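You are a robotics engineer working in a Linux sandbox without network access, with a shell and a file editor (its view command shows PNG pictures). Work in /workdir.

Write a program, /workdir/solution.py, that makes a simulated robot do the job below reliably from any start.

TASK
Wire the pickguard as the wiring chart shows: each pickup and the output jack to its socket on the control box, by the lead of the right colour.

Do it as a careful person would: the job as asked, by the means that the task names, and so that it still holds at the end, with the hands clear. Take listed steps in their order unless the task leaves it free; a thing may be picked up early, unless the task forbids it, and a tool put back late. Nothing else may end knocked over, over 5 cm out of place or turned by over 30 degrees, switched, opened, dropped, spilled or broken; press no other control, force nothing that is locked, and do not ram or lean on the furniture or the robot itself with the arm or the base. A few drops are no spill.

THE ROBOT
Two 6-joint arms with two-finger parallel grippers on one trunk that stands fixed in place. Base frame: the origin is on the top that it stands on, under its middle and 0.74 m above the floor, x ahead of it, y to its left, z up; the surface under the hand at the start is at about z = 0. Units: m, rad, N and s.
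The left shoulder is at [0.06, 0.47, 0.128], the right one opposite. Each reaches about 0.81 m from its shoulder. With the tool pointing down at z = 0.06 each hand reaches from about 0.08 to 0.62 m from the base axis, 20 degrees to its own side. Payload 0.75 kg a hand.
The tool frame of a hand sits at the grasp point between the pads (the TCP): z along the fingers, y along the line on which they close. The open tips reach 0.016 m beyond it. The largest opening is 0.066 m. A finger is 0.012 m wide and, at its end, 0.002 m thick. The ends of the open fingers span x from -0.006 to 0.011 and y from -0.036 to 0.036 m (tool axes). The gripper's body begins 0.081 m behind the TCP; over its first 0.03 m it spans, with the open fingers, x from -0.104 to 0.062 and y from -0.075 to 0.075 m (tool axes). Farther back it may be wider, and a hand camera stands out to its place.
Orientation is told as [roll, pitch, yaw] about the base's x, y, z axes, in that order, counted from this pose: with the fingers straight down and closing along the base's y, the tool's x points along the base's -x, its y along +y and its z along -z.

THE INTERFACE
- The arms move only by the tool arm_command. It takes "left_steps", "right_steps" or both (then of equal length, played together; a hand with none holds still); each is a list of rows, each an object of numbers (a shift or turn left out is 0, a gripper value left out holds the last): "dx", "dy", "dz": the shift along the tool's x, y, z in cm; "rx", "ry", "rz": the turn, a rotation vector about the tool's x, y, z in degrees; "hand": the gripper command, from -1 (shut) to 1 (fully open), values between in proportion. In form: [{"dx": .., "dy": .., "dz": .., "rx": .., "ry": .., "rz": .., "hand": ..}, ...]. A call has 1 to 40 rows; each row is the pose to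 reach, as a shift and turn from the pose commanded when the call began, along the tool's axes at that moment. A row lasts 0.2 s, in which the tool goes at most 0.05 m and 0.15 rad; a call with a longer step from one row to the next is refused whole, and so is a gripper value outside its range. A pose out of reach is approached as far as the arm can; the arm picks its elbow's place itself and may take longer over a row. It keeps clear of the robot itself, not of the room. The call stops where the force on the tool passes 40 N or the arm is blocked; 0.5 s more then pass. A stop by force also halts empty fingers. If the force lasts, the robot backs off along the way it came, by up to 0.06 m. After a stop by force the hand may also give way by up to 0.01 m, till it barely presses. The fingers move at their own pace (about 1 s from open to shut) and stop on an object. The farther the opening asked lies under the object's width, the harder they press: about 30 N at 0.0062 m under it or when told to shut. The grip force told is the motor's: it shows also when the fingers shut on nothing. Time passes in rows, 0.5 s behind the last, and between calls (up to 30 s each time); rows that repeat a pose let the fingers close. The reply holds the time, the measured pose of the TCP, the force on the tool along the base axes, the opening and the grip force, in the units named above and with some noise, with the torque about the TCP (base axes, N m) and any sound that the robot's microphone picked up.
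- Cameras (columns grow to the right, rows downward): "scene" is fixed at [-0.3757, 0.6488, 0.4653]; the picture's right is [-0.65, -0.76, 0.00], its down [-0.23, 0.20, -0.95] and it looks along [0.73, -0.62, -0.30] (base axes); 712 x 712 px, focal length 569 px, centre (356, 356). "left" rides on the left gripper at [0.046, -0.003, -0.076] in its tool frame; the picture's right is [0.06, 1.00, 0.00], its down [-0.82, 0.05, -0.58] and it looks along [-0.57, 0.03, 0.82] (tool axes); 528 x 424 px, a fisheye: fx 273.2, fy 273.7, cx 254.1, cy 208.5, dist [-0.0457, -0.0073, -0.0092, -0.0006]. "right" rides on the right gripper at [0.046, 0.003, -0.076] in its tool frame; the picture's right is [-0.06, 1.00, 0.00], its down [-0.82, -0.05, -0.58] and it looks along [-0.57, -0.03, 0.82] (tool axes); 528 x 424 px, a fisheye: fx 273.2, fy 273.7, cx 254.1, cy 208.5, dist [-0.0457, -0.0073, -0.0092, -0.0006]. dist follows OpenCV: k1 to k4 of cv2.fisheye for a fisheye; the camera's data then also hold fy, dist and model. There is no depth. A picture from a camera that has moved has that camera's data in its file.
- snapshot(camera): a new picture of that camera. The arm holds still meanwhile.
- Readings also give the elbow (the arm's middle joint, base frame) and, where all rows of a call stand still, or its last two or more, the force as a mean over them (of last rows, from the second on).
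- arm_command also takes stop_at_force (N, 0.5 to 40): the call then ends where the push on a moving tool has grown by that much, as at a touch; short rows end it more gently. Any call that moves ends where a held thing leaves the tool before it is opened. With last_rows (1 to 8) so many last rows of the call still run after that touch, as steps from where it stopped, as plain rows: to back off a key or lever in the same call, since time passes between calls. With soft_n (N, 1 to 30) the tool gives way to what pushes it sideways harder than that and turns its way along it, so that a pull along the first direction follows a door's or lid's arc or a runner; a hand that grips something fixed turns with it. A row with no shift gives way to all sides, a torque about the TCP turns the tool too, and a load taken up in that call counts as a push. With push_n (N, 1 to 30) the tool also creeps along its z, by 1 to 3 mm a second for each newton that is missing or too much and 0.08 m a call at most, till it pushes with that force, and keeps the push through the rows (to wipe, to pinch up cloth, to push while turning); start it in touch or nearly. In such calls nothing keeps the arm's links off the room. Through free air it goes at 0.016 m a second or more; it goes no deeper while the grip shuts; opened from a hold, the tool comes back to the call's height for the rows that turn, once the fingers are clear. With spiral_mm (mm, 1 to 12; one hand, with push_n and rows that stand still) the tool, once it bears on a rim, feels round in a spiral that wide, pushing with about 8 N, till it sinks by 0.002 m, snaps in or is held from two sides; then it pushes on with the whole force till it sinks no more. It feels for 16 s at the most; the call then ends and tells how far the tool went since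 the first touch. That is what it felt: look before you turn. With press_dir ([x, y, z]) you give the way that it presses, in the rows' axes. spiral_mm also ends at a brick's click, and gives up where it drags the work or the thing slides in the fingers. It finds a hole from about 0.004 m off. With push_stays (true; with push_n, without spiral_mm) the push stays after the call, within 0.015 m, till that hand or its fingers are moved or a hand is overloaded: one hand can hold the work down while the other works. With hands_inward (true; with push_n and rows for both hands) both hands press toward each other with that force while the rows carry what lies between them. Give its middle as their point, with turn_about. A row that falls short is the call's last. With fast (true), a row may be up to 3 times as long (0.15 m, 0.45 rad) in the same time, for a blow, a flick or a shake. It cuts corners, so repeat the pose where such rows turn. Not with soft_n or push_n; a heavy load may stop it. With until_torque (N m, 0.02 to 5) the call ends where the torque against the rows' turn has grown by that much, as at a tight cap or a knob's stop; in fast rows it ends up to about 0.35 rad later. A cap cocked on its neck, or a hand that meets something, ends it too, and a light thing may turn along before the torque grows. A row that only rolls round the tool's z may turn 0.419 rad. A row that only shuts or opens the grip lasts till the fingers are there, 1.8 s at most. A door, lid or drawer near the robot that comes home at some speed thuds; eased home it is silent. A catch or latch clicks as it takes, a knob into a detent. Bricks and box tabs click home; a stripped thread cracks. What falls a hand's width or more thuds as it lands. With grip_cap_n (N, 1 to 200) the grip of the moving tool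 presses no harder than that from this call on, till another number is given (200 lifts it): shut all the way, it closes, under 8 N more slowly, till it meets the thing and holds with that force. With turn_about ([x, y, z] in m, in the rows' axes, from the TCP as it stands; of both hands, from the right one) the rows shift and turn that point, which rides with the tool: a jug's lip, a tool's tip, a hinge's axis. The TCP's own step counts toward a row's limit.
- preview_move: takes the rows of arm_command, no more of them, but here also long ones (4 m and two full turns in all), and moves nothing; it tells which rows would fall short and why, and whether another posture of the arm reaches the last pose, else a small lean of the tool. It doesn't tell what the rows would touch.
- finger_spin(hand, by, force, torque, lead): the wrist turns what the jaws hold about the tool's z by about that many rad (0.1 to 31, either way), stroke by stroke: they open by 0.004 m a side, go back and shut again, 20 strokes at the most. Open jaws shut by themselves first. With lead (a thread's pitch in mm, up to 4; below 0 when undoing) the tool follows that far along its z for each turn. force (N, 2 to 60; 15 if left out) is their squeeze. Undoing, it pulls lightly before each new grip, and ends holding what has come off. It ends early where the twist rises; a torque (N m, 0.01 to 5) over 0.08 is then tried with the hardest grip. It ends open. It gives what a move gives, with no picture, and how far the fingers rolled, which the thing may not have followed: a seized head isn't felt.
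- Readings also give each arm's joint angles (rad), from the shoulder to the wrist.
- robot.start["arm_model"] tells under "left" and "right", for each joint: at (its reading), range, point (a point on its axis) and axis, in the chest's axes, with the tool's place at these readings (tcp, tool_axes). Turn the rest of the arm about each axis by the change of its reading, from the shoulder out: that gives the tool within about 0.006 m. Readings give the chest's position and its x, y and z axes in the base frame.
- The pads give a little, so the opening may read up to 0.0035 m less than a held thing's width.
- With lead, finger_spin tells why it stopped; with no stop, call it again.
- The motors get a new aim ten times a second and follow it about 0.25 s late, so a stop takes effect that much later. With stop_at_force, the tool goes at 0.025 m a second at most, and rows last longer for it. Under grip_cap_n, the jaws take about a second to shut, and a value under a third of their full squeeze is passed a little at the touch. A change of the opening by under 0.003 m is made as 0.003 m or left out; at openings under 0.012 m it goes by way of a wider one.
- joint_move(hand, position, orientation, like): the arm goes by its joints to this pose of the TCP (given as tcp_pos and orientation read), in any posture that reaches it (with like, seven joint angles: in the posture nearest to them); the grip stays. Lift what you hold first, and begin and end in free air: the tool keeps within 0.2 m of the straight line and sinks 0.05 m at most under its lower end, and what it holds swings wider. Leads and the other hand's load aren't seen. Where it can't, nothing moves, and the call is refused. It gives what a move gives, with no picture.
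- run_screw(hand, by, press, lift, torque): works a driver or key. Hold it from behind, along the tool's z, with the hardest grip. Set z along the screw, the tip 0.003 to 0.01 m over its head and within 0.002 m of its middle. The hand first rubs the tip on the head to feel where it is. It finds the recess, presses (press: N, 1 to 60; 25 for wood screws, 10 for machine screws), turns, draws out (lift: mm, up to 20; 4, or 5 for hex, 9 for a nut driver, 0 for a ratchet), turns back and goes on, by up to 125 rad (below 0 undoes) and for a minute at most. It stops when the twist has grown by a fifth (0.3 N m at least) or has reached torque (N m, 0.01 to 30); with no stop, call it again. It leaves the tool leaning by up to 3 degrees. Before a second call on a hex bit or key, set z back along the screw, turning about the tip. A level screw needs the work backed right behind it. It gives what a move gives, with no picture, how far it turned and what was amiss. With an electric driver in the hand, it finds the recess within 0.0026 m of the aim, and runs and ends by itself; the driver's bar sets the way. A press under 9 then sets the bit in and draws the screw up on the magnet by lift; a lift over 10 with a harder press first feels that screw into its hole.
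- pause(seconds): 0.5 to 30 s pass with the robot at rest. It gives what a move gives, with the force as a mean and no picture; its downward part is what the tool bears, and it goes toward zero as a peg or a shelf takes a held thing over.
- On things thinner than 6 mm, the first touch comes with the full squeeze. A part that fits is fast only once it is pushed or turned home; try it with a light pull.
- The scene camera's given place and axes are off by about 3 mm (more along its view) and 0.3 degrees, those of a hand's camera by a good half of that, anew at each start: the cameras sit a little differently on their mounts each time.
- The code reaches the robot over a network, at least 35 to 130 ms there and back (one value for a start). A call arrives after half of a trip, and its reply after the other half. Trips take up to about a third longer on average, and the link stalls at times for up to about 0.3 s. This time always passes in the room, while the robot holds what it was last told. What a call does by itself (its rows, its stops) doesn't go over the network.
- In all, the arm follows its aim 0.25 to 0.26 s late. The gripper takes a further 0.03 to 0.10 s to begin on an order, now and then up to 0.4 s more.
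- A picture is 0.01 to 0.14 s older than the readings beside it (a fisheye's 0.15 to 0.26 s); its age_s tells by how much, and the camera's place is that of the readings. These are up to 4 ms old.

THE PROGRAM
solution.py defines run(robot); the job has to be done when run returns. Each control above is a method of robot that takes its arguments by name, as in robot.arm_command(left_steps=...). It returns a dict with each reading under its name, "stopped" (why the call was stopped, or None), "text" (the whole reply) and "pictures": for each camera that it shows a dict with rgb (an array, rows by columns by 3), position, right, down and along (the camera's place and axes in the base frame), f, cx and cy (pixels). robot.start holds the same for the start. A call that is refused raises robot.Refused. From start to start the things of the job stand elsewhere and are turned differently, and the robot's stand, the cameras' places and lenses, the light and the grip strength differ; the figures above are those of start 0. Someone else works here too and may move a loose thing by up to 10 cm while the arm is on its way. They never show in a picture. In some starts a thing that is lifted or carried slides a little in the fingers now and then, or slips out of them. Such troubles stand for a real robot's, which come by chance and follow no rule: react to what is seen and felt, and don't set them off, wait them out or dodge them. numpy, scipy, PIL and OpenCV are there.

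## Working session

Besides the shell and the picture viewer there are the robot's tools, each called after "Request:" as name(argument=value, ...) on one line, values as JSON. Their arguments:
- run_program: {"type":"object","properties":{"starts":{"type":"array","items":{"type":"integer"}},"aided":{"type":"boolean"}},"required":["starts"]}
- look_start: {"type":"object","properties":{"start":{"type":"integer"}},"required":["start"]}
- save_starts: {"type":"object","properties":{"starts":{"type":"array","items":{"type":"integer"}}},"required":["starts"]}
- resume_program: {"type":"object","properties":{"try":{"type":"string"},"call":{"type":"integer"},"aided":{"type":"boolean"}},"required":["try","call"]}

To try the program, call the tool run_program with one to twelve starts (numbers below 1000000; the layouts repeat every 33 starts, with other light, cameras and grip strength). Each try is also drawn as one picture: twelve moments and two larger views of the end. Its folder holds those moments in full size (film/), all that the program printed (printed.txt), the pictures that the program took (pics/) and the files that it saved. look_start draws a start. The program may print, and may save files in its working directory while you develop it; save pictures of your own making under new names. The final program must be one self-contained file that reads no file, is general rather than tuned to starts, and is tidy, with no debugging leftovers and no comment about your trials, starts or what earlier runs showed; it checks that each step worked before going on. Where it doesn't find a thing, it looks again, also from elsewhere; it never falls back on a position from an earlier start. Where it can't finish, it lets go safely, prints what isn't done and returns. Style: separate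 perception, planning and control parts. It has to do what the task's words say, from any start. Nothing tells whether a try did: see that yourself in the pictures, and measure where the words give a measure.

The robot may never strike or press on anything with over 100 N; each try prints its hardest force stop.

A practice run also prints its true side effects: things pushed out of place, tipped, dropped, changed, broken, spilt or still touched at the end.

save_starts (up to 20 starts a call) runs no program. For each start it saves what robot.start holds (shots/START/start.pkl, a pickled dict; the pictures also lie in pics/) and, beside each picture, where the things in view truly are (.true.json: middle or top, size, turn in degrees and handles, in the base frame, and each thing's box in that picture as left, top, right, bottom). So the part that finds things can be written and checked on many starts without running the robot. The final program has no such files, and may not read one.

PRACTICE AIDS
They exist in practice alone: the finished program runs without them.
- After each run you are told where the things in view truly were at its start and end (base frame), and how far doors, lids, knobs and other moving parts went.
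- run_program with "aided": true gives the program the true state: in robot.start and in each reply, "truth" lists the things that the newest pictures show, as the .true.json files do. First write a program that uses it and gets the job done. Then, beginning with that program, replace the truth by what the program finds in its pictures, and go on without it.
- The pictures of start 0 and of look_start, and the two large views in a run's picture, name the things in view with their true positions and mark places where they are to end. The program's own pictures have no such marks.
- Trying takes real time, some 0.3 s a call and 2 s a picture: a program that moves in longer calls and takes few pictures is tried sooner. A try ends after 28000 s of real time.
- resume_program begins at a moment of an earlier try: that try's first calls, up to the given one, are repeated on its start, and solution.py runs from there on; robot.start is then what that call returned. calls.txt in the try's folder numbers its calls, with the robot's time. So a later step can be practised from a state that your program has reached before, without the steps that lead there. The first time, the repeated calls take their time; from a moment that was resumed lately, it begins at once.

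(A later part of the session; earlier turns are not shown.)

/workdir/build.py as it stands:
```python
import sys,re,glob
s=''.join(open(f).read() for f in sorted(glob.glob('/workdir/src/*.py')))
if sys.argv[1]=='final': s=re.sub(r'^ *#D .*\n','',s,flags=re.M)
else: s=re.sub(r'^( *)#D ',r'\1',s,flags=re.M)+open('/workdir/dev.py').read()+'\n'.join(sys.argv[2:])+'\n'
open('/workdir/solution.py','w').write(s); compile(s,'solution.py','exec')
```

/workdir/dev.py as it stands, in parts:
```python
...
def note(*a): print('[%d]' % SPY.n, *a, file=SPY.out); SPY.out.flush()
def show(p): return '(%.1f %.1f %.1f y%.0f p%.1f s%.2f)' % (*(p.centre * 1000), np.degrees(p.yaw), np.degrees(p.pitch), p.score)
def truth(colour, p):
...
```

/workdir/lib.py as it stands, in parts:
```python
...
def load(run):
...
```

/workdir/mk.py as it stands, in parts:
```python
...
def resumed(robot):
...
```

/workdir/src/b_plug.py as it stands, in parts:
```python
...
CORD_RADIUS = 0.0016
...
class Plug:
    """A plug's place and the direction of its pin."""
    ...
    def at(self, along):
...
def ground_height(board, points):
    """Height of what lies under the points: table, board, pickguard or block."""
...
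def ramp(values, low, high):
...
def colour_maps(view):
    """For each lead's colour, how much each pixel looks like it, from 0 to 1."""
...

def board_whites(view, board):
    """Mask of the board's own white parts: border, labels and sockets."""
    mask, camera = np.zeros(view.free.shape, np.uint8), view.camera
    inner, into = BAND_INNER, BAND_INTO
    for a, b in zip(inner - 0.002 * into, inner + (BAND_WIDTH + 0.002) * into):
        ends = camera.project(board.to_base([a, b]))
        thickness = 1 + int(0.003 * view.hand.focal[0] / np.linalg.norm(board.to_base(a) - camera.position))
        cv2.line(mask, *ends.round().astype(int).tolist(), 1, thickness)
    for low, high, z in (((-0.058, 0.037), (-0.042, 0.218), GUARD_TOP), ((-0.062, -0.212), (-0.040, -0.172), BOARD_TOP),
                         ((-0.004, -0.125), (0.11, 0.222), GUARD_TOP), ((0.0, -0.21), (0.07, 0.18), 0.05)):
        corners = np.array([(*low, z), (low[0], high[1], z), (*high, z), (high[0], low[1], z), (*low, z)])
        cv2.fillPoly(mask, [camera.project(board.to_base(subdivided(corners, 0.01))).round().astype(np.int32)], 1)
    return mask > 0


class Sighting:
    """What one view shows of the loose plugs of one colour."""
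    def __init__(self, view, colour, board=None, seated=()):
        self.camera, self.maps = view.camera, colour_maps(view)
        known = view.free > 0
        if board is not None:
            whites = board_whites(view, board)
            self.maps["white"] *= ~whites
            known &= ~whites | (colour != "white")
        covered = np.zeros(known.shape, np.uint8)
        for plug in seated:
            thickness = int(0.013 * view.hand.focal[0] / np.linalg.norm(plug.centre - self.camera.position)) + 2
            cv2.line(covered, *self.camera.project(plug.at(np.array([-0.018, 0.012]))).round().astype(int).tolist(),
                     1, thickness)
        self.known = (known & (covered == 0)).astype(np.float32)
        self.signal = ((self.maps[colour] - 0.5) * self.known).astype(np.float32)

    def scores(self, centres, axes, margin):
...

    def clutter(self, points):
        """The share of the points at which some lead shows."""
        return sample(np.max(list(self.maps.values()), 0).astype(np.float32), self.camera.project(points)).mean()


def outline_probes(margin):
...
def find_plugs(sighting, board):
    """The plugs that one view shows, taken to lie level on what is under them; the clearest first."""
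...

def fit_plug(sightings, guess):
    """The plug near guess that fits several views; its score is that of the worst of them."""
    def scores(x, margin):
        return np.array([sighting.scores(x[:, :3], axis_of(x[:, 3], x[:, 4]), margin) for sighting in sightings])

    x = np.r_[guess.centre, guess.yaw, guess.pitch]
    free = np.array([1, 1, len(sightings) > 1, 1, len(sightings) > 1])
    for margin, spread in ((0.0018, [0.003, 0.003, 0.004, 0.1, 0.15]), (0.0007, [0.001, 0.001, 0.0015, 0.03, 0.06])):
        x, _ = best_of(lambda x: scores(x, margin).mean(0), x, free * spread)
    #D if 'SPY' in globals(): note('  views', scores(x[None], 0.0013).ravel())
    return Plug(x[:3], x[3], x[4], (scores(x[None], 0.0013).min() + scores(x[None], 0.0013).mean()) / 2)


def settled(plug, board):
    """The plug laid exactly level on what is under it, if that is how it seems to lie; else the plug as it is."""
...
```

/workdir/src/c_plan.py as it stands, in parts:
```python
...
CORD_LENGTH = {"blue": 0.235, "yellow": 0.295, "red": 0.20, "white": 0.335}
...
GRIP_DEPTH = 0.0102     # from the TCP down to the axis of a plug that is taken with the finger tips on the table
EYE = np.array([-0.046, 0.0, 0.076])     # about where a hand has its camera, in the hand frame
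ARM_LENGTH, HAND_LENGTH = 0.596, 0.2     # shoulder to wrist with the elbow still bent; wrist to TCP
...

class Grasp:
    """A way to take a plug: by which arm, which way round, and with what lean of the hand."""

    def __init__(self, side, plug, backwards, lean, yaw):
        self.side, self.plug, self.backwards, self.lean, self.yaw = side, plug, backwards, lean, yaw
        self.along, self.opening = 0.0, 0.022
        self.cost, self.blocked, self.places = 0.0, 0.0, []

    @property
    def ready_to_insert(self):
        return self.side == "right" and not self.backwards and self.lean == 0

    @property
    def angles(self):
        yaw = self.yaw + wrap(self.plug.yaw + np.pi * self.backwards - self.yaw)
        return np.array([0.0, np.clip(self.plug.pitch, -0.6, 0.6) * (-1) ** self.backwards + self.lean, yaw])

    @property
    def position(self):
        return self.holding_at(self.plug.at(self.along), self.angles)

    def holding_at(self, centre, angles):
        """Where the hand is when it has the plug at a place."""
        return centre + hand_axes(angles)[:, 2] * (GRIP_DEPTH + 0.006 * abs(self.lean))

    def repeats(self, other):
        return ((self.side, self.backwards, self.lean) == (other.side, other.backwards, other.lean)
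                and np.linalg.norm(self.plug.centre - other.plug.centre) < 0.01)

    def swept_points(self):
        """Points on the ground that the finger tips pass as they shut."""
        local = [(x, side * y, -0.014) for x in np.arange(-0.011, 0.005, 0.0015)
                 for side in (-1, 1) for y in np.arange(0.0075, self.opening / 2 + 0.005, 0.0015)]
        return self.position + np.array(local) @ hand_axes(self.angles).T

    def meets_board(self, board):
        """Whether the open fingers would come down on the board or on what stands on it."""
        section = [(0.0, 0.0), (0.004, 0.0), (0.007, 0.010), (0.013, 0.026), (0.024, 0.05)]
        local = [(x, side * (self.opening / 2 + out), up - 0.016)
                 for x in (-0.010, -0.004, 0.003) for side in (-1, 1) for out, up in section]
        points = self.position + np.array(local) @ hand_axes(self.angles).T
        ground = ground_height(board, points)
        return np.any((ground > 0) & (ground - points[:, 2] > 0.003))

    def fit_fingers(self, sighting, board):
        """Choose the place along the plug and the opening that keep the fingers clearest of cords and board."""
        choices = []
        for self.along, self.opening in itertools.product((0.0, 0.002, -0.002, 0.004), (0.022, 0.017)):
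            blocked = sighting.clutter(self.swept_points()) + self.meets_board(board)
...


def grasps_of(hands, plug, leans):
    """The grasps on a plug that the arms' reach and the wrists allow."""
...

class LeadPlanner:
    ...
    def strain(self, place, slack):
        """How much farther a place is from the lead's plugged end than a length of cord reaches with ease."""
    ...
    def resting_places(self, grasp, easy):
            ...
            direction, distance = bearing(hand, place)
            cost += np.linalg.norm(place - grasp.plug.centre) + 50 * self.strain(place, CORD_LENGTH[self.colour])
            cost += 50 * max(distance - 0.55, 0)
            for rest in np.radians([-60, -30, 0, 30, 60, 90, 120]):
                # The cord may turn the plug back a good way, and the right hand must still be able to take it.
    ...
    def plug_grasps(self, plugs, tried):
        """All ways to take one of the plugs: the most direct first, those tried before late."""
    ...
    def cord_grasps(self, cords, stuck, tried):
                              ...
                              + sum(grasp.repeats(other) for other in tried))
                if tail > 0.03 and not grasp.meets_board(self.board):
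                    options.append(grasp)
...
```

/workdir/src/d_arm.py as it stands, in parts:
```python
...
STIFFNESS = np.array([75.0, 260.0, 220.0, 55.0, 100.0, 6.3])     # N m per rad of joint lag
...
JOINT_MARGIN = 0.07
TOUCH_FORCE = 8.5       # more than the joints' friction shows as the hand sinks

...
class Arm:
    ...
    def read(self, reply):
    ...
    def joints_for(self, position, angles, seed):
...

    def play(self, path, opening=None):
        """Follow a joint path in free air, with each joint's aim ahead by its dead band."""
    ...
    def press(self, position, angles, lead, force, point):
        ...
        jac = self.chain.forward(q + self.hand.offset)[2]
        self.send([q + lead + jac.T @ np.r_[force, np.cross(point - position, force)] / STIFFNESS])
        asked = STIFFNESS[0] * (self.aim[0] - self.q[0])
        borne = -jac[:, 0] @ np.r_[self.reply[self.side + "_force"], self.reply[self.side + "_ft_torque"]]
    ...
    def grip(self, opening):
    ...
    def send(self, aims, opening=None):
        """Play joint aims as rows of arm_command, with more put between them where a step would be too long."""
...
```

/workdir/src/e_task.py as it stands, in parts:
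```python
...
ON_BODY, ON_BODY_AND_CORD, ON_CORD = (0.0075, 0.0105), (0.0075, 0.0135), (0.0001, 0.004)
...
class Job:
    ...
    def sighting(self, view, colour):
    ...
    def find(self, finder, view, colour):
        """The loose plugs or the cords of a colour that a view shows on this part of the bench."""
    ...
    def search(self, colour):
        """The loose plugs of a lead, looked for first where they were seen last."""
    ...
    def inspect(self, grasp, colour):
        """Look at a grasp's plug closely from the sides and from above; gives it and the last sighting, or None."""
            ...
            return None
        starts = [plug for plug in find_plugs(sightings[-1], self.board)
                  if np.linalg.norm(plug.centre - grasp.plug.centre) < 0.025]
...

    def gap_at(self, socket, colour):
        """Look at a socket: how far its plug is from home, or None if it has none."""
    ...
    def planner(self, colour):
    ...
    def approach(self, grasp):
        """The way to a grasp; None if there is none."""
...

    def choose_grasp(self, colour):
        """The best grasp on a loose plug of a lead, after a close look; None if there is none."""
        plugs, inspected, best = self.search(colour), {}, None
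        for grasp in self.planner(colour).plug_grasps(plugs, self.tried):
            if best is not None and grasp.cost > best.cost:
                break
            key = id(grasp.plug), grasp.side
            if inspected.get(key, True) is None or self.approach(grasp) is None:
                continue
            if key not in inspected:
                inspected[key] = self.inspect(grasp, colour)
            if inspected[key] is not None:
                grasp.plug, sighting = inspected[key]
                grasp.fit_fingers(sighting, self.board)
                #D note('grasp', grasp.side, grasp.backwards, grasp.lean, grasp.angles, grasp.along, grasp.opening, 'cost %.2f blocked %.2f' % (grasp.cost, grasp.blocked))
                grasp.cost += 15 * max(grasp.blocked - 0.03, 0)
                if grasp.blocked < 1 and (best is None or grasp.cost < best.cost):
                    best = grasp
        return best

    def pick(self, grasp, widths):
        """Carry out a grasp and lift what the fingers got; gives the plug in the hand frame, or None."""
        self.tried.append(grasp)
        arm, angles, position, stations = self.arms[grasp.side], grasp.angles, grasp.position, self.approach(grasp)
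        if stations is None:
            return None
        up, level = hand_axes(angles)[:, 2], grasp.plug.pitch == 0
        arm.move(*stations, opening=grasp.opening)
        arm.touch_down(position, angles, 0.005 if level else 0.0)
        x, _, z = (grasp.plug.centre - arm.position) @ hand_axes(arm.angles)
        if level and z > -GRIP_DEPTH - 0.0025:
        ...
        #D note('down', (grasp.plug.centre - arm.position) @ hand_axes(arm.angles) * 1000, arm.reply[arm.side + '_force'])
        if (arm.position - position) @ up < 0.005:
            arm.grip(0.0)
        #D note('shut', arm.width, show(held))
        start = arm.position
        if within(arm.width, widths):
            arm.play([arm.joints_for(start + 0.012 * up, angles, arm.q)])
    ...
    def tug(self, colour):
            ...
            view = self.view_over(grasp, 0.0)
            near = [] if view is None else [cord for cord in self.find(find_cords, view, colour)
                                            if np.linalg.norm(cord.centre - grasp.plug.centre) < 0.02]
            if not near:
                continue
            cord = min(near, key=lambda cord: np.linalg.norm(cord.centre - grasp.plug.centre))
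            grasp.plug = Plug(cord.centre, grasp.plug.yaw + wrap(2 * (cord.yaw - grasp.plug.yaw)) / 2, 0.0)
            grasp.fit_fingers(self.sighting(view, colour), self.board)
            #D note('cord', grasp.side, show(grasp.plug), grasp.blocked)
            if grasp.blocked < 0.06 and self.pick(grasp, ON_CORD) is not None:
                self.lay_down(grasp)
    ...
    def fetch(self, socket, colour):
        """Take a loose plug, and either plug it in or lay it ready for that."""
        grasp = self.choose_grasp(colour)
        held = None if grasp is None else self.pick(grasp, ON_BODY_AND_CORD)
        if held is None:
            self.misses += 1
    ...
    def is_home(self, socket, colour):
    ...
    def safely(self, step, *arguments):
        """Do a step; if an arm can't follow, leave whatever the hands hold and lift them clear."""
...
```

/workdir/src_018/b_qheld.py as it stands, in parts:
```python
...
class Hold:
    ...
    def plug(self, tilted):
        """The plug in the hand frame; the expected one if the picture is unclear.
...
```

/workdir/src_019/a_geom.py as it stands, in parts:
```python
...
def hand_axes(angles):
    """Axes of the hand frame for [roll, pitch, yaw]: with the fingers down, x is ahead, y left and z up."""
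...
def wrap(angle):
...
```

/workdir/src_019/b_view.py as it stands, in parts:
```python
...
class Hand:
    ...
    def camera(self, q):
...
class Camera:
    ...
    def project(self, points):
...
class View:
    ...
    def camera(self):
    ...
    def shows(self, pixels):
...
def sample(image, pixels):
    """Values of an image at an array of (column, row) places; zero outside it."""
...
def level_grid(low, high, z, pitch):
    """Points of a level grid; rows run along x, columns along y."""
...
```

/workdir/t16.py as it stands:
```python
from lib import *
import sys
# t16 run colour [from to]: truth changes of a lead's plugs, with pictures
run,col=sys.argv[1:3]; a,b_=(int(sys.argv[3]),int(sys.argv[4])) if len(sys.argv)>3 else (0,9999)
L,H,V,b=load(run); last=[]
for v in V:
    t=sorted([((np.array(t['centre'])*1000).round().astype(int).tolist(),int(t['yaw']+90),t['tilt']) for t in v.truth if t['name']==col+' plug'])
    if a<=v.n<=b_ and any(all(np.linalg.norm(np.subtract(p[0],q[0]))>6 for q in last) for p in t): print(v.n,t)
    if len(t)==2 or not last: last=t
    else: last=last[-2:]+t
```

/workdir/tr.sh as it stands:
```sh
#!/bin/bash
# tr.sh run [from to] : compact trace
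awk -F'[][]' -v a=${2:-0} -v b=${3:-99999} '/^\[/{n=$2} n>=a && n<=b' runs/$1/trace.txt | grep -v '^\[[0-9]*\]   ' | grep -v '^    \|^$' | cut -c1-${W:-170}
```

View /workdir/v/m.png

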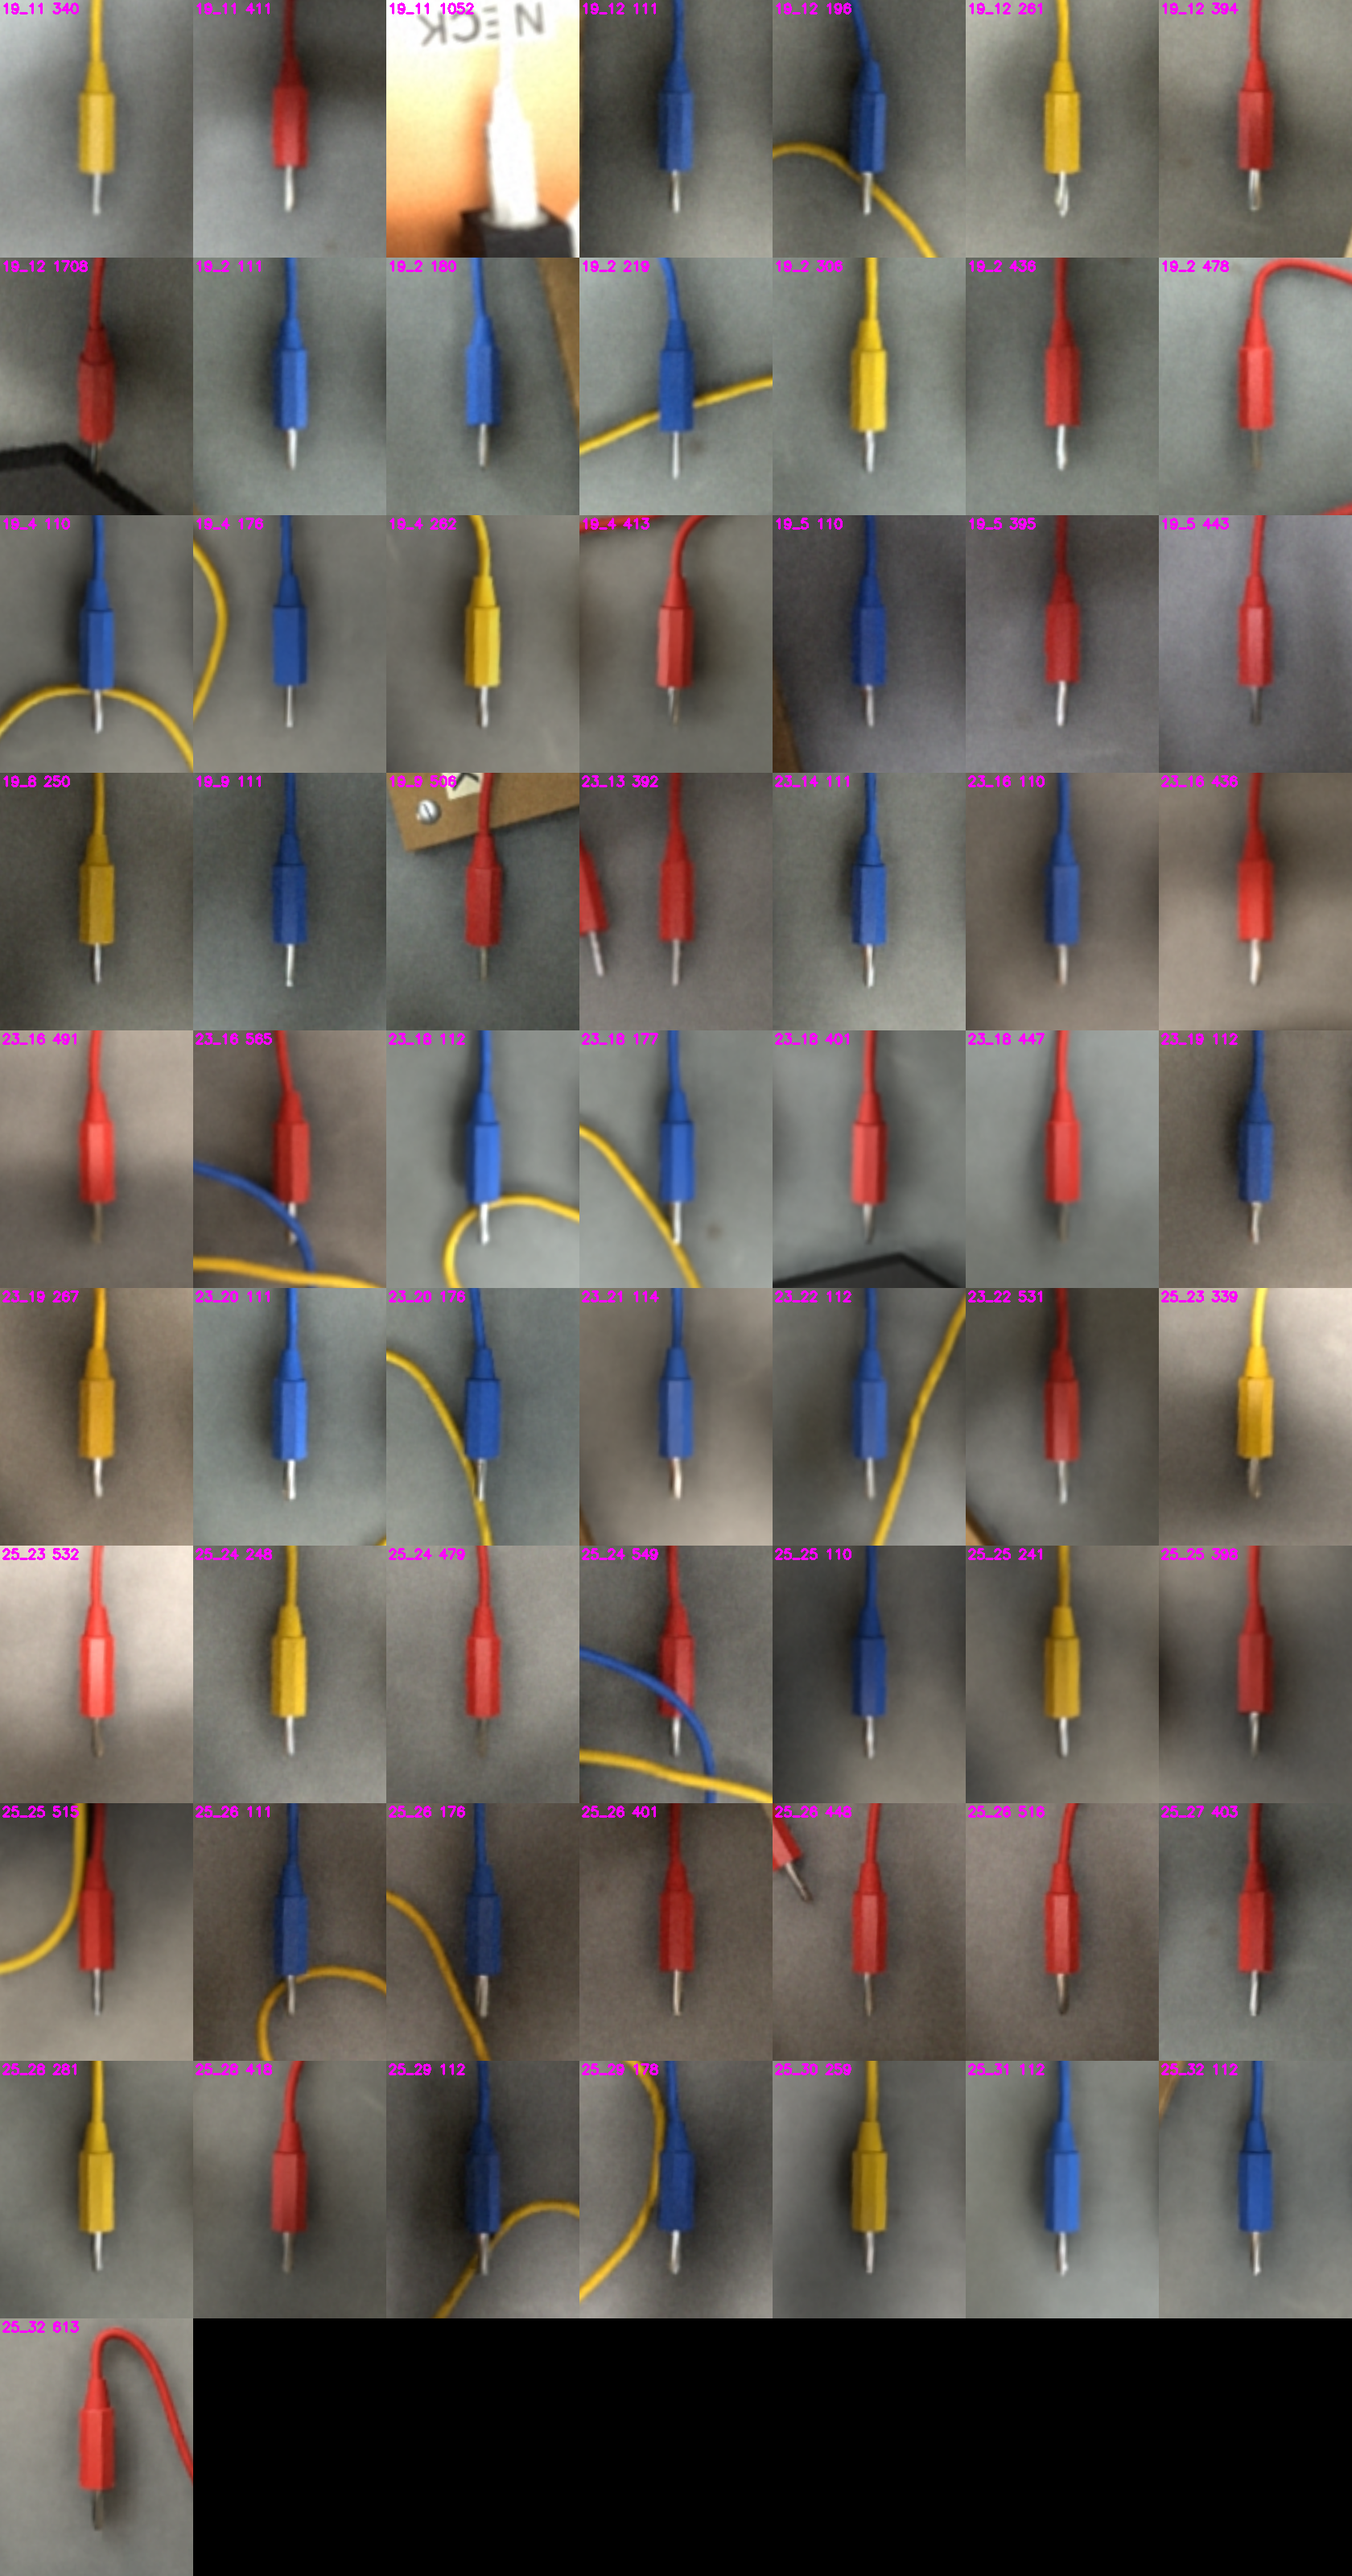

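```bash
cd /workdir && cp -r src src_025 && python3 - <<'E'
import re
def sub(f,a,b):
    s=open(f).read(); assert s.count(a)==1,(f,a,s.count(a)); open(f,'w').write(s.replace(a,b))
P='src/b_plug.py'; C='src/c_plan.py'; T='src/e_task.py'; A='src/d_arm.py'
sub(P,'''        self.camera, self.maps = view.camera, colour_maps(view)
        known = view.free > 0
        if board is not None:
            whites = board_whites(view, board)
            self.maps["white"] *= ~whites
''','''        self.camera, maps = view.camera, colour_maps(view)
        known = view.free > 0
        if board is not None:
            whites = board_whites(view, board)
            maps["white"] *= ~whites
''')
sub(P,'''        self.signal = ((self.maps[colour] - 0.5) * self.known).astype(np.float32)
''','''        self.signal = ((maps[colour] - 0.5) * self.known).astype(np.float32)
        maps["white"] *= bright_lines(view)
        self.own_lead = maps.pop(colour).astype(np.float32)
        self.other_leads = np.max(list(maps.values()), 0).astype(np.float32)
''')
sub(P,'''
    def clutter(self, points):
        """The share of the points at which some lead shows."""
        return sample(np.max(list(self.maps.values()), 0).astype(np.float32), self.camera.project(points)).mean()
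''','''
    def share(self, lead_map, points):
        """The share of the points at which a map shows a lead."""
        return sample(lead_map, self.camera.project(points)).mean()
''')
sub(P,'''def board_whites(view, board):''','''def bright_lines(view):
    """How much each pixel is part of something narrow and bright, unlike the light beside a shadow; from 0 to 1."""
    logs = np.log(cv2.GaussianBlur(view.rgb.min(-1), (0, 0), 1.2) + 8)
    return ramp(cv2.morphologyEx(logs, cv2.MORPH_TOPHAT, cv2.getStructuringElement(cv2.MORPH_ELLIPSE, (27, 27))),
                0.12, 0.22)


def board_whites(view, board):''')
s=open(C).read(); a=s.index('class Grasp:'); b=s.index('def grasps_of(')
s=s[:a]+'''class Grasp:
    """A way to take a plug: by which arm, which way round, and with what lean of the hand."""

    def __init__(self, side, plug, backwards, lean, yaw):
        self.side, self.plug, self.backwards, self.lean, self.yaw = side, plug, backwards, lean, yaw
        self.along, self.aside, self.opening = 0.0, 0.0, 0.022
        self.cost, self.blocked, self.crowded, self.places = 0.0, 0.0, False, []

    @property
    def ready_to_insert(self):
        return self.side == "right" and not self.backwards and self.lean == 0

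    @property
    def angles(self):
        yaw = self.yaw + wrap(self.plug.yaw + np.pi * self.backwards - self.yaw)
        return np.array([0.0, np.clip(self.plug.pitch, -0.6, 0.6) * (-1) ** self.backwards + self.lean, yaw])

    @property
    def position(self):
        angles = self.angles
        return self.holding_at(self.plug.at(self.along) + self.aside * hand_axes(angles)[:, 1], angles)

    def holding_at(self, centre, angles):
        """Where the hand is when it has the plug at a place."""
        return centre + hand_axes(angles)[:, 2] * (GRIP_DEPTH + 0.006 * abs(self.lean))

    def repeats(self, other):
        return ((self.side, self.backwards, self.lean) == (other.side, other.backwards, other.lean)
                and np.linalg.norm(self.plug.centre - other.plug.centre) < 0.01)

    def swept_points(self, nearest):
        """Points on the ground that the finger tips pass as they shut, from so near the plug's axis outward."""
        reach = self.opening / 2 + 0.004
        local = level_grid((-0.011, -reach), (0.005, reach + 1e-4), -0.014, 0.001).reshape(-1, 3)
        return self.position + local[np.abs(local[:, 1] + self.aside) > nearest] @ hand_axes(self.angles).T

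    def meets_board(self, board, margin):
        """Whether the open fingers, thicker by a margin, would come down on the board or on what stands on it."""
        local = [(x, side * (self.opening / 2 + out + margin * (out > 0)), up - 0.016)
                 for x in (-0.010, -0.004, 0.003) for side in (-1, 1) for out, up in FINGER_SECTION]
        points = self.position + np.array(local) @ hand_axes(self.angles).T
        ground = ground_height(board, points)
        return np.any((ground > 0) & (ground - points[:, 2] > 0.003))

    def fit_fingers(self, sighting, board):
        """Choose the hand's place at the plug and the opening that keep the fingers clearest of cords and board."""
        choices = []
        for along, (opening, aside) in itertools.product((0.0, 0.002, -0.002, 0.004), FINGER_GAPS):
            self.along, self.opening, self.aside = along, opening, aside
            others = sighting.share(sighting.other_leads, self.swept_points(0.0055))
            blocked = (others + sighting.share(sighting.own_lead, self.swept_points(0.008))
                       + 0.15 * self.meets_board(board, 0.002) + self.meets_board(board, -0.001))
            cost = blocked + 2 * abs(along) - 3 * opening + 12 * abs(aside)
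            choices.append((cost, blocked, others > 0.025, along, opening, aside))
        _, self.blocked, self.crowded, self.along, self.opening, self.aside = min(choices)


'''+s[b:]
s=s.replace('''EYE = np.array''','''# A finger's inner and outer faces: distance out from the pad, and height over the tip.
FINGER_SECTION = [(0.0, 0.0), (0.002, 0.0), (0.005, 0.010), (0.011, 0.026), (0.022, 0.05)]
# Openings with which a plug is taken, each with the hand's distance to the left of the plug.
FINGER_GAPS = [(0.022, 0.0), (0.017, 0.0), (0.018, 0.003), (0.018, -0.003)]
EYE = np.array''',1).replace("not grasp.meets_board(self.board)","not grasp.meets_board(self.board, 0.002)")
open(C,'w').write(s)
E
cat > t24.py <<'E'
from lib import *
import re
# refit fingers on inspected plugs that were then picked
for f in sorted(glob.glob('runs/0*/trace.txt')):
    run=f.split('/')[1]
    if run[:3] not in sys.argv[1:]: continue
    L,H,V,b=load(run); Vn={v.n:v for v in V}; last=None; tot=0
    for l in open(f):
        m=re.match(r'\[(\d+)\] (\S+) (.*)',l)
        if not m: continue
        n,k,r=m.groups()
        if k=='search': col=r.split()[0]
        if k=='inspect':
            x=re.search(r'\(([-\d.]+) ([-\d.]+) ([-\d.]+) y([-\d]+) p([-\d.]+) s([-\d.]+)',r); x=np.array(x.groups(),float); cand=(int(n),settled(Plug(x[:3]/1e3,np.radians(x[3]),np.radians(x[4]),x[5]),b))
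        if k=='grasp': last=cand; w=r.split(); gr=(w[0],w[1]=='True',float(w[2]))
        if (k=='shut' or (k=='grasp' and run=='025_start29' and int(n)<340)) and last and last[0] in Vn:
            v=Vn[last[0]]; p=last[1]; S=Sighting(v,col,b)
            g=Grasp(gr[0],p,gr[1],gr[2],p.yaw+np.pi*gr[1]); g.fit_fingers(S,b)
            if g.blocked>.008 or g.opening<.02 or g.along: print(run,n,col,'blocked %.2f'%g.blocked,g.crowded,g.along,g.opening,g.aside)
            last=None
    del L,V,Vn
E
python3 t24.py 019 023 025
```

```text
019_start11 1052 white blocked 0.03 True 0.004 0.022 0.0
019_start2 180 blue blocked 0.00 False 0.004 0.022 0.0
019_start2 219 blue blocked 0.05 True -0.002 0.022 0.0
019_start4 176 blue blocked 0.02 False 0.0 0.018 0.003
023_start13 392 red blocked 0.02 False 0.0 0.018 -0.003
023_start18 177 blue blocked 0.00 False 0.0 0.018 0.003
023_start20 176 blue blocked 0.02 False -0.002 0.018 0.003
023_start22 112 blue blocked 0.02 False 0.004 0.018 -0.003
025_start24 549 red blocked 0.14 True 0.004 0.022 0.0
025_start25 515 red blocked 0.03 True 0.004 0.017 0.0
025_start26 176 blue blocked 0.00 False -0.002 0.022 0.0
025_start27 646 white blocked 0.00 False 0.0 0.018 0.003
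025_start29 163 blue blocked 0.09 True -0.002 0.022 0.0
025_start29 334 yellow blocked 0.15 False 0.002 0.018 0.003
025_start29 337 yellow blocked 0.15 False 0.004 0.018 0.003
025_start29 338 yellow blocked 1.15 False 0.0 0.022 0.0
025_start29 339 yellow blocked 0.15 False 0.0 0.018 -0.003
025_start32 613 red blocked 0.00 False 0.004 0.017 0.0
```

```bash
cd /workdir && python3 - <<'E'
def sub(f,a,b):
    s=open(f).read(); assert s.count(a)==1,(f,a,s.count(a)); open(f,'w').write(s.replace(a,b))
P='src/b_plug.py'; C='src/c_plan.py'; T='src/e_task.py'; A='src/d_arm.py'
sub(C,'''            cost += np.linalg.norm(place - grasp.plug.centre) + 50 * self.strain(place, CORD_LENGTH[self.colour])
            cost += 50 * max(distance - 0.55, 0)
''','''            way = np.linalg.norm(place - grasp.plug.centre)
            cost += way + (way < 0.04) + 50 * (self.strain(place, CORD_LENGTH[self.colour]) + max(distance - 0.55, 0))
''')
sub(C,'''        return self.side == "right" and not self.backwards and self.lean == 0
''','''        return self.side == "right" and not self.backwards and self.lean == 0 and not self.crowded
''')
s=open(T).read(); a=s.index('        starts = [plug for plug in find_plugs(sightings[-1]'); b=s.index('    def gap_at(')
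s=s[:a]+'''        starts = [grasp.plug] + nearest(find_plugs(sightings[-1], self.board), grasp.plug.centre, 0.025)[:1]
        plug = max((fit_plug(sightings, start) for start in starts), key=lambda plug: plug.score)
        #D note('inspect', len(sightings), show(plug), truth(colour, plug))
        return (settled(plug, self.board), sightings[-1]) if plug.score > 0.6 else None

'''+s[b:]
a=s.index('    def choose_grasp('); b=s.index('    def pick(')
s=s[:a]+'''    def choose_grasp(self, colour):
        """The best grasp on a loose plug of a lead, after a close look; None if there is none."""
        plugs, inspected, best = self.search(colour), {}, None
        options = self.planner(colour).plug_grasps(plugs, self.tried)
        while options and (best is None or options[0].cost < best.cost):
            grasp = options.pop(0)
            key = grasp.plug, grasp.side
            if inspected.get(key, True) is None or self.approach(grasp) is None:
                continue
            if key not in inspected:
                inspected[key] = self.inspect(grasp, colour)
            if inspected[key] is None:
                continue
            plug, sighting = inspected[key]
            if abs(wrap(plug.yaw - grasp.plug.yaw)) > 0.6:
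                # The plug lies otherwise than it seemed to from afar, so its grasps are planned anew.
                inspected[key], inspected[plug, grasp.side] = None, (plug, sighting)
                options += [new for new in self.planner(colour).plug_grasps([plug], self.tried)
                            if new.side == grasp.side]
                options.sort(key=lambda option: option.cost)
                continue
            grasp.plug = plug
            grasp.fit_fingers(sighting, self.board)
            #D note('grasp', grasp.side, grasp.backwards, grasp.lean, grasp.angles, grasp.along, grasp.opening, grasp.aside, grasp.crowded, 'cost %.2f blocked %.2f' % (grasp.cost, grasp.blocked))
            grasp.cost += 15 * max(grasp.blocked - 0.01, 0)
            if grasp.blocked < 1 and (best is None or grasp.cost < best.cost):
                best = grasp
        return best

'''+s[b:]
open(T,'w').write(s)
sub(T,'''        if (arm.position - position) @ up < 0.005:
            arm.grip(0.0)
''','''        if (arm.position - position) @ up < 0.005:
            if grasp.crowded and level:
                arm.rise_to(min(arm.position[2], position[2] + 0.001) + 2 * CORD_RADIUS)
            arm.grip(0.0)
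''')
sub(T,'''        grasp = self.choose_grasp(colour)
        held = None if grasp is None else self.pick(grasp, ON_BODY_AND_CORD)
''','''        grasp, held = self.choose_grasp(colour), None
        if grasp is not None:
            # A plug with another cord beside it is first moved clear of that, but only twice in a row.
            grasp.crowded &= sum(other.crowded for other in self.tried[-2:]) < 2
            held = self.pick(grasp, ON_BODY_AND_CORD)
''')
sub(T,'''            near = [] if view is None else [cord for cord in self.find(find_cords, view, colour)
                                            if np.linalg.norm(cord.centre - grasp.plug.centre) < 0.02]
            if not near:
                continue
            cord = min(near, key=lambda cord: np.linalg.norm(cord.centre - grasp.plug.centre))
            grasp.plug = Plug(cord.centre, grasp.plug.yaw + wrap(2 * (cord.yaw - grasp.plug.yaw)) / 2, 0.0)
''','''            near = [] if view is None else nearest(self.find(find_cords, view, colour), grasp.plug.centre, 0.02)
            if not near:
                continue
            grasp.plug = Plug(near[0].centre, grasp.plug.yaw + wrap(2 * (near[0].yaw - grasp.plug.yaw)) / 2, 0.0)
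''')
sub(T,"if grasp.blocked < 0.06 and self.pick(grasp, ON_CORD) is not None:","if grasp.blocked < 0.2 and not grasp.crowded and self.pick(grasp, ON_CORD) is not None:")
sub(P,'''def fit_plug(sightings, guess):''','''def nearest(plugs, place, radius):
    """The plugs within a radius of a place, the nearest first."""
    def distance(plug):
        return np.linalg.norm(plug.centre - place)

    return sorted((plug for plug in plugs if distance(plug) < radius), key=distance)


def fit_plug(sightings, guess):''')
sub(A,'''    def play(self, path, opening=None):''','''    def rise_to(self, height):
        """Raise the hand by a few millimetres."""
        place, angles = np.r_[self.position[:2], height], self.angles
        for _ in range(5):
            if abs(self.position[2] - height) > 0.0006:
                self.play([self.joints_for(place, angles, self.q)])
            #D note('  rise', (self.position - place) * 1000)

    def play(self, path, opening=None):''')
sub(A,'''        self.send([q + lead + jac.T @ np.r_[force, np.cross(point - position, force)] / STIFFNESS])
''','''        lag = jac.T @ np.r_[force, np.cross(point - position, force)] / STIFFNESS
        self.send([q + lead + lag * LONGEST_LAG / max(np.linalg.norm(jac[:3] @ lag), LONGEST_LAG)])
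''')
sub(A,'''TOUCH_FORCE = 8.5 ''','''LONGEST_LAG = 0.069     # of the hand behind its aim; an arm that lags more counts as blocked
TOUCH_FORCE = 8.5 ''')
E
cat mk.py x/e5.py; python3 build.py final && python3 lint.py | grep -v 'unused local'
```

```text
import sys,pickle,base64,subprocess,zlib
run,exp=sys.argv[1:3]
L=pickle.load(open(f'/workdir/runs/{run}/log.pkl','rb')); S=dict(L[0][2]); S.pop('truth',None)
S['pictures']={k:{a:b for a,b in v.items() if a!='rgb'} for k,v in S['pictures'].items()}
cal=pickle.load(open(f'/workdir/runs/{run}/cal.pkl','rb'))
blob=base64.b64encode(zlib.compress(pickle.dumps((S,cal)))).decode()
code=f'''
import base64,zlib
def resumed(robot):
    S,cal=_pk.loads(zlib.decompress(base64.b64decode({blob!r})))
    robot=spy(robot); now=robot.pause(seconds=0.5); robot.start=S; robot.log[0]=('start',{{}},S)
    job=Job(robot); job.board.pose=cal[0]
    for k,a in job.arms.items():
        a.hand.errors=cal[1][k]; a.read(now); a.aim=a.q.copy()
    keep(job)
    return job
'''+open(exp).read()
subprocess.run(['python3','/workdir/build.py','dev',code]+sys.argv[3:],check=True)
def _run(robot):
    job=resumed(robot); job.parked={'right'}
    job.filled={'B','BRIDGE','M','MIDDLE','OUT','JACK'}
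    job.seen['white']=[Plug((0.3,0.17,0.005),4.2,0,0.9)]
    job.advance('N','white',0)
    job.view_from('left',(0.30,0.2,0.16),(0,0.1,0))
    for socket in ('N','NECK'):
        for attempt in range(6):
            if job.safely(job.advance,socket,'white',attempt): break
unused globals []
unused attrs set()
```

```bash
cd /workdir && cat > x/e6.py <<'E'
def _run(robot):
    job=resumed(robot); job.parked={'left'}
    job.filled={'B','BRIDGE'}
    job.seen['yellow']=[Plug((0.3,-0.086,0.005),1.5,0,0.9)]
    for socket in ('M','MIDDLE'):
        for attempt in range(5):
            if job.safely(job.advance,socket,'yellow',attempt): break
    print([job.is_home(s,c) for s,c in (('B','blue'),('BRIDGE','blue'),('M','yellow'),('MIDDLE','yellow'))])
E
python3 mk.py 025_start29 x/e6.py
```

```text
(no output)
```

Request:
resume_program(try="025_start29", call=230, aided=true)

```text
start 29: the program ran to its end; ended at 1017 s after 835 calls; force stops 0; side effects: none; picture: runs/026_start29/film.png
truly, at the start (base frame, m): white lead middle [0.271, 0.054, 0.002]; white plug middle [0.186, -0.008, 0.005], turned 107.0 degrees; white plug middle [0.174, 0.032, 0.005], turned 107.0 degrees; yellow lead middle [0.266, -0.174, 0.002]; yellow plug middle [0.258, -0.084, 0.005], turned -3.0 degrees; yellow plug middle [0.3, -0.086, 0.005], turned -3.0 degrees; blue lead middle [0.277, -0.31, 0.002]; blue plug middle [0.242, -0.237, 0.005], turned 11.0 degrees; blue plug middle [0.284, -0.23, 0.005], turned 10.0 degrees; red lead middle [0.29, -0.497, 0.002]; red plug middle [0.22, -0.47, 0.005], turned 53.0 degrees; red plug middle [0.245, -0.436, 0.005], turned 53.0 degrees; long tone bar middle [0.315, 0.37, 0.007], turned 0.0 degrees; bridge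 plate middle [0.435, 0.31, 0.01], turned 0.0 degrees; plate rest middle [0.435, 0.31, 0.004], turned -90.0 degrees; short tone bar middle [0.305, 0.33, 0.006], turned 0.0 degrees
truly, at the end (base frame, m): white lead middle [0.271, 0.054, 0.002]; white plug middle [0.186, -0.008, 0.005], turned 107.0 degrees; white plug middle [0.174, 0.032, 0.005], turned 107.0 degrees; yellow lead middle [0.311, -0.136, 0.021]; yellow plug middle [0.228, -0.173, 0.006], turned -122.0 degrees; yellow plug middle [0.394, -0.053, 0.039], turned -90.0 degrees; blue lead middle [0.321, -0.17, 0.036]; blue plug middle [0.393, -0.106, 0.039], turned -89.0 degrees; blue plug middle [0.394, -0.234, 0.039], turned -90.0 degrees; red lead middle [0.29, -0.497, 0.002]; red plug middle [0.22, -0.47, 0.005], turned 53.0 degrees; red plug middle [0.245, -0.436, 0.005], turned 53.0 degrees; long tone bar middle [0.315, 0.37, 0.007], turned 0.0 degrees; wiring chart middle [0.634, -0.16, 0.133], turned -90.0 degrees; short tone bar middle [0.305, 0.33, 0.006], turned 0.0 degrees; finger brace middle [0.29, 0.29, 0.005], turned 0.0 degrees
[np.True_, np.True_, False, np.True_]
```

```bash
cd /workdir; W=160 ./tr.sh 026_start29 | grep -v glide; python3 t16.py 026_start29 yellow
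```

```text
[91] search yellow ['(326.2 -65.7 5.0 y101 p0.0 s0.89)', '(322.5 -83.0 5.0 y170 p0.0 s0.70)', '(336.5 -131.6 5.0 y282 p0.0 s0.63)']
[105] inspect 3 (326.7 -65.5 4.5 y101 p-0.1 s0.85) TRUE [320. -66.   5.] y-79 t90
[105] grasp right False 0 [0.   0.   1.76] 0.004 0.018 0.003 False cost -0.71 blocked 0.15
[118] inspect 3 (323.2 -87.8 15.0 y157 p31.3 s0.80) TRUE [316. -89.  14.] y-83 t57
[118] grasp right False 0 [0.   0.55 2.73] 0.0 0.018 0.003 False cost -0.41 blocked 0.14
[126] down [ -5.39  -4.94 -18.55] [-8.2, -10.0, 1.0]
[126] shut 0.0181 (-5.4 0.0 -18.5 y0 p0.0 s0.00)
[219] search yellow ['(326.3 -65.3 5.0 y100 p0.0 s0.91)', '(322.4 -82.7 5.0 y169 p0.0 s0.70)', '(336.7 -132.3 5.0 y282 p0.0 s0.61)']
[235] inspect 3 (326.5 -65.5 4.9 y101 p1.0 s0.85) TRUE [320. -66.   5.] y-79 t90
[235] grasp right False 0 [0.   0.   1.76] 0.002 0.018 0.003 False cost 0.77 blocked 0.15
[250] inspect 3 (323.2 -87.5 15.4 y156 p30.7 s0.84) TRUE [316. -89.  14.] y-83 t57
[250] grasp right True 0 [ 0.   -0.54 -0.42] -0.002 0.018 -0.003 True cost 1.94 blocked 0.15
[251] grasp right False 0.4 [0.   0.4  1.76] 0.002 0.018 0.003 False cost 2.28 blocked 0.15
[252] grasp right False -0.4 [ 0.   -0.4   1.76] 0.0 0.022 0.0 False cost 2.28 blocked 1.15
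[253] grasp right True 0.4 [ 0.    0.4  -1.39] 0.0 0.018 -0.003 False cost 2.43 blocked 0.15
[254] grasp right True -0.4 [ 0.   -0.4  -1.39] 0.0 0.018 -0.003 False cost 2.43 blocked 0.15
[255] grasp right False 0.4 [0.   0.94 2.72] 0.0 0.018 0.003 False cost 2.59 blocked 0.12
[258] grasp right True 0.4 [ 0.   -0.14 -0.42] 0.004 0.018 -0.003 True cost 2.74 blocked 0.13
[259] grasp right True -0.4 [ 0.   -0.94 -0.42] -0.002 0.018 -0.003 False cost 2.74 blocked 0.16
[268] down [ -4.33  -4.54 -19.23] [2.9, 6.6, 4.1]
[268] shut 0.0178 (-4.3 0.0 -19.2 y0 p0.5 s0.00)
[361] search yellow ['(326.3 -65.7 5.0 y101 p0.0 s0.89)', '(322.4 -83.1 5.0 y170 p0.0 s0.71)', '(331.0 -117.2 5.0 y265 p0.0 s0.64)']
[376] inspect 3 (326.5 -66.2 5.7 y101 p0.2 s0.92) TRUE [320. -66.   5.] y-79 t90
[376] grasp right True 0 [ 0.    0.   -1.39] 0.0 0.018 -0.003 False cost 1.65 blocked 0.15
[389] inspect 3 (323.2 -87.1 14.6 y158 p33.0 s0.71) TRUE [316. -89.  14.] y-83 t57
[389] grasp right True 0 [ 0.   -0.58 -0.39] -0.002 0.018 -0.003 True cost 1.93 blocked 0.16
[390] grasp right False 0 [0.   0.   1.76] 0.004 0.018 0.003 False cost 2.28 blocked 0.16
[391] grasp right False 0.4 [0.   0.4  1.76] 0.004 0.018 0.003 False cost 2.29 blocked 0.17
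[392] grasp right False -0.4 [ 0.   -0.4   1.76] 0.004 0.022 0.0 False cost 2.29 blocked 1.15
[393] grasp right True 0.4 [ 0.    0.4  -1.39] 0.0 0.018 -0.003 False cost 2.45 blocked 0.15
[394] grasp right True -0.4 [ 0.   -0.4  -1.39] 0.0 0.018 -0.003 False cost 2.45 blocked 0.15
[395] grasp right False 0.4 [0.   0.98 2.75] 0.0 0.018 0.003 False cost 2.58 blocked 0.13
[398] grasp right True 0.4 [ 0.   -0.18 -0.39] 0.004 0.018 -0.003 True cost 2.73 blocked 0.13
[399] grasp right True -0.4 [ 0.   -0.98 -0.39] -0.002 0.018 -0.003 False cost 2.73 blocked 0.17
[412] inspect 3 (335.5 -122.5 5.5 y280 p2.0 s0.38) TRUE [316. -89.  14.] y-83 t57
[421] down [  1.57   3.4  -20.03] [0.6, 0.3, 3.1]
[421] shut 0.0168 (1.6 0.0 -20.0 y0 p-0.3 s0.00)
[436] tug yellow [326.33 -65.73   5.  ] 3
[526] search yellow ['(326.1 -65.2 5.0 y101 p0.0 s0.89)', '(322.3 -88.9 5.0 y150 p0.0 s0.69)', '(331.2 -116.7 5.0 y266 p0.0 s0.62)']
[540] inspect 3 (326.6 -65.6 5.2 y101 p-1.3 s0.85) TRUE [320. -66.   5.] y-79 t90
[540] grasp right False 0 [0.   0.   1.75] 0.002 0.018 0.003 False cost 1.79 blocked 0.15
[541] grasp right False 0.4 [0.   0.4  1.75] 0.004 0.018 0.003 False cost 1.80 blocked 0.15
[542] grasp right False -0.4 [ 0.   -0.4   1.75] 0.0 0.022 0.0 False cost 1.80 blocked 1.15
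[562] inspect 3 (335.3 -122.5 7.5 y278 p-6.8 s0.36) TRUE [316. -89.  14.] y-83 t57
[571] down [ -3.47  -3.64 -20.64] [-5.8, -5.2, 1.4]
[571] shut 0.0176 (-3.5 0.0 -20.6 y0 p0.0 s0.00)
[665] search yellow ['(326.3 -65.6 5.0 y100 p0.0 s0.89)', '(322.7 -83.1 5.0 y170 p0.0 s0.71)', '(330.5 -117.6 5.0 y263 p0.0 s0.65)']
[680] inspect 3 (322.9 -87.1 16.3 y157 p35.3 s0.70) TRUE [316. -89.  14.] y-83 t57
[680] grasp right True 0 [ 0.  -0.6 -0.4] -0.002 0.018 -0.003 False cost 1.93 blocked 0.15
[693] inspect 3 (325.1 -65.4 11.0 y101 p2.9 s0.54) TRUE [320. -66.   5.] y-79 t90
[694] grasp right False 0.4 [0.   1.   2.74] 0.0 0.018 0.003 False cost 2.57 blocked 0.12
[695] grasp right False -0.4 [0.   0.2  2.74] 0.002 0.018 0.003 False cost 2.57 blocked 0.15
[696] grasp right True 0.4 [ 0.  -0.2 -0.4] 0.004 0.018 -0.003 True cost 2.73 blocked 0.12
[697] grasp right True -0.4 [ 0.  -1.  -0.4] -0.002 0.018 -0.003 False cost 2.73 blocked 0.16
[711] inspect 3 (335.6 -122.0 5.9 y279 p1.4 s0.37) TRUE [316. -89.  14.] y-83 t57
[722] down [ -2.41   2.79 -10.58] [-0.6, 2.6, 3.3]
[723] shut 0.0097 (-2.4 0.0 -10.6 y0 p69.6 s0.00)
[728] laid [ 230.21 -176.06   18.43] [ 0.    0.01 -1.57] 0.0097
[734] search yellow ['(310.8 -74.4 5.0 y96 p0.0 s0.99)', '(228.2 -173.9 5.0 y123 p0.0 s0.97)']
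[747] inspect 3 (311.1 -74.3 5.2 y96 p-2.9 s1.00) TRUE [305. -74.   5.] y96 t90
[747] grasp right False 0 [0.   0.   1.68] 0.0 0.022 0.0 False cost -0.82 blocked 0.00
[760] down [ 0.22  1.2  -9.89] [5.6, 7.7, 1.0]
[761] shut 0.009 (0.2 0.0 -10.2 y0 p0.1 s0.00)
[768] held yellow MIDDLE 0.009 (0.2 0.0 -10.2 y0 p0.1 s0.00) (-2.2 0.8 -10.2 y0 p0.1 s0.87) hand [347.31 -49.72  47.56] TRUE [342. -51.  38.] y0 t89 aim (0, 0)
[777] pushed False [-3.12 -0.54 -5.16] NO CLICK 0.0
[795] pushed True [13.1   0.47  0.1 ] snap 12.0
[802] gap MIDDLE [0.01 0.32 8.51] [0.99]
[806] gap B [-0.65  0.04 -4.67] [0.99]
[810] gap BRIDGE [-0.4  -0.41 14.67] [1.]
[814] gap M [13.47 -0.64 39.52] [0.06]
[818] gap M [ -1.39   0.02 -14.4 ] [0.]
[823] gap M [  1.26  -1.93 -30.34] [0.04]
[827] gap M [-3.84 -1.85  4.23] [-0.]
[835] gap MIDDLE [ 1.08 -0.53 -2.75] [0.96]
5 [([316, -89, 14], -83, 57), ([320, -66, 5], -79, 90)]
734 [([221, -174, 5], -58, 90), ([305, -74, 5], 96, 90)]
768 [([228, -173, 7], -32, 98), ([342, -51, 38], 0, 89)]
802 [([228, -173, 6], -32, 94), ([394, -53, 39], 0, 90)]
```

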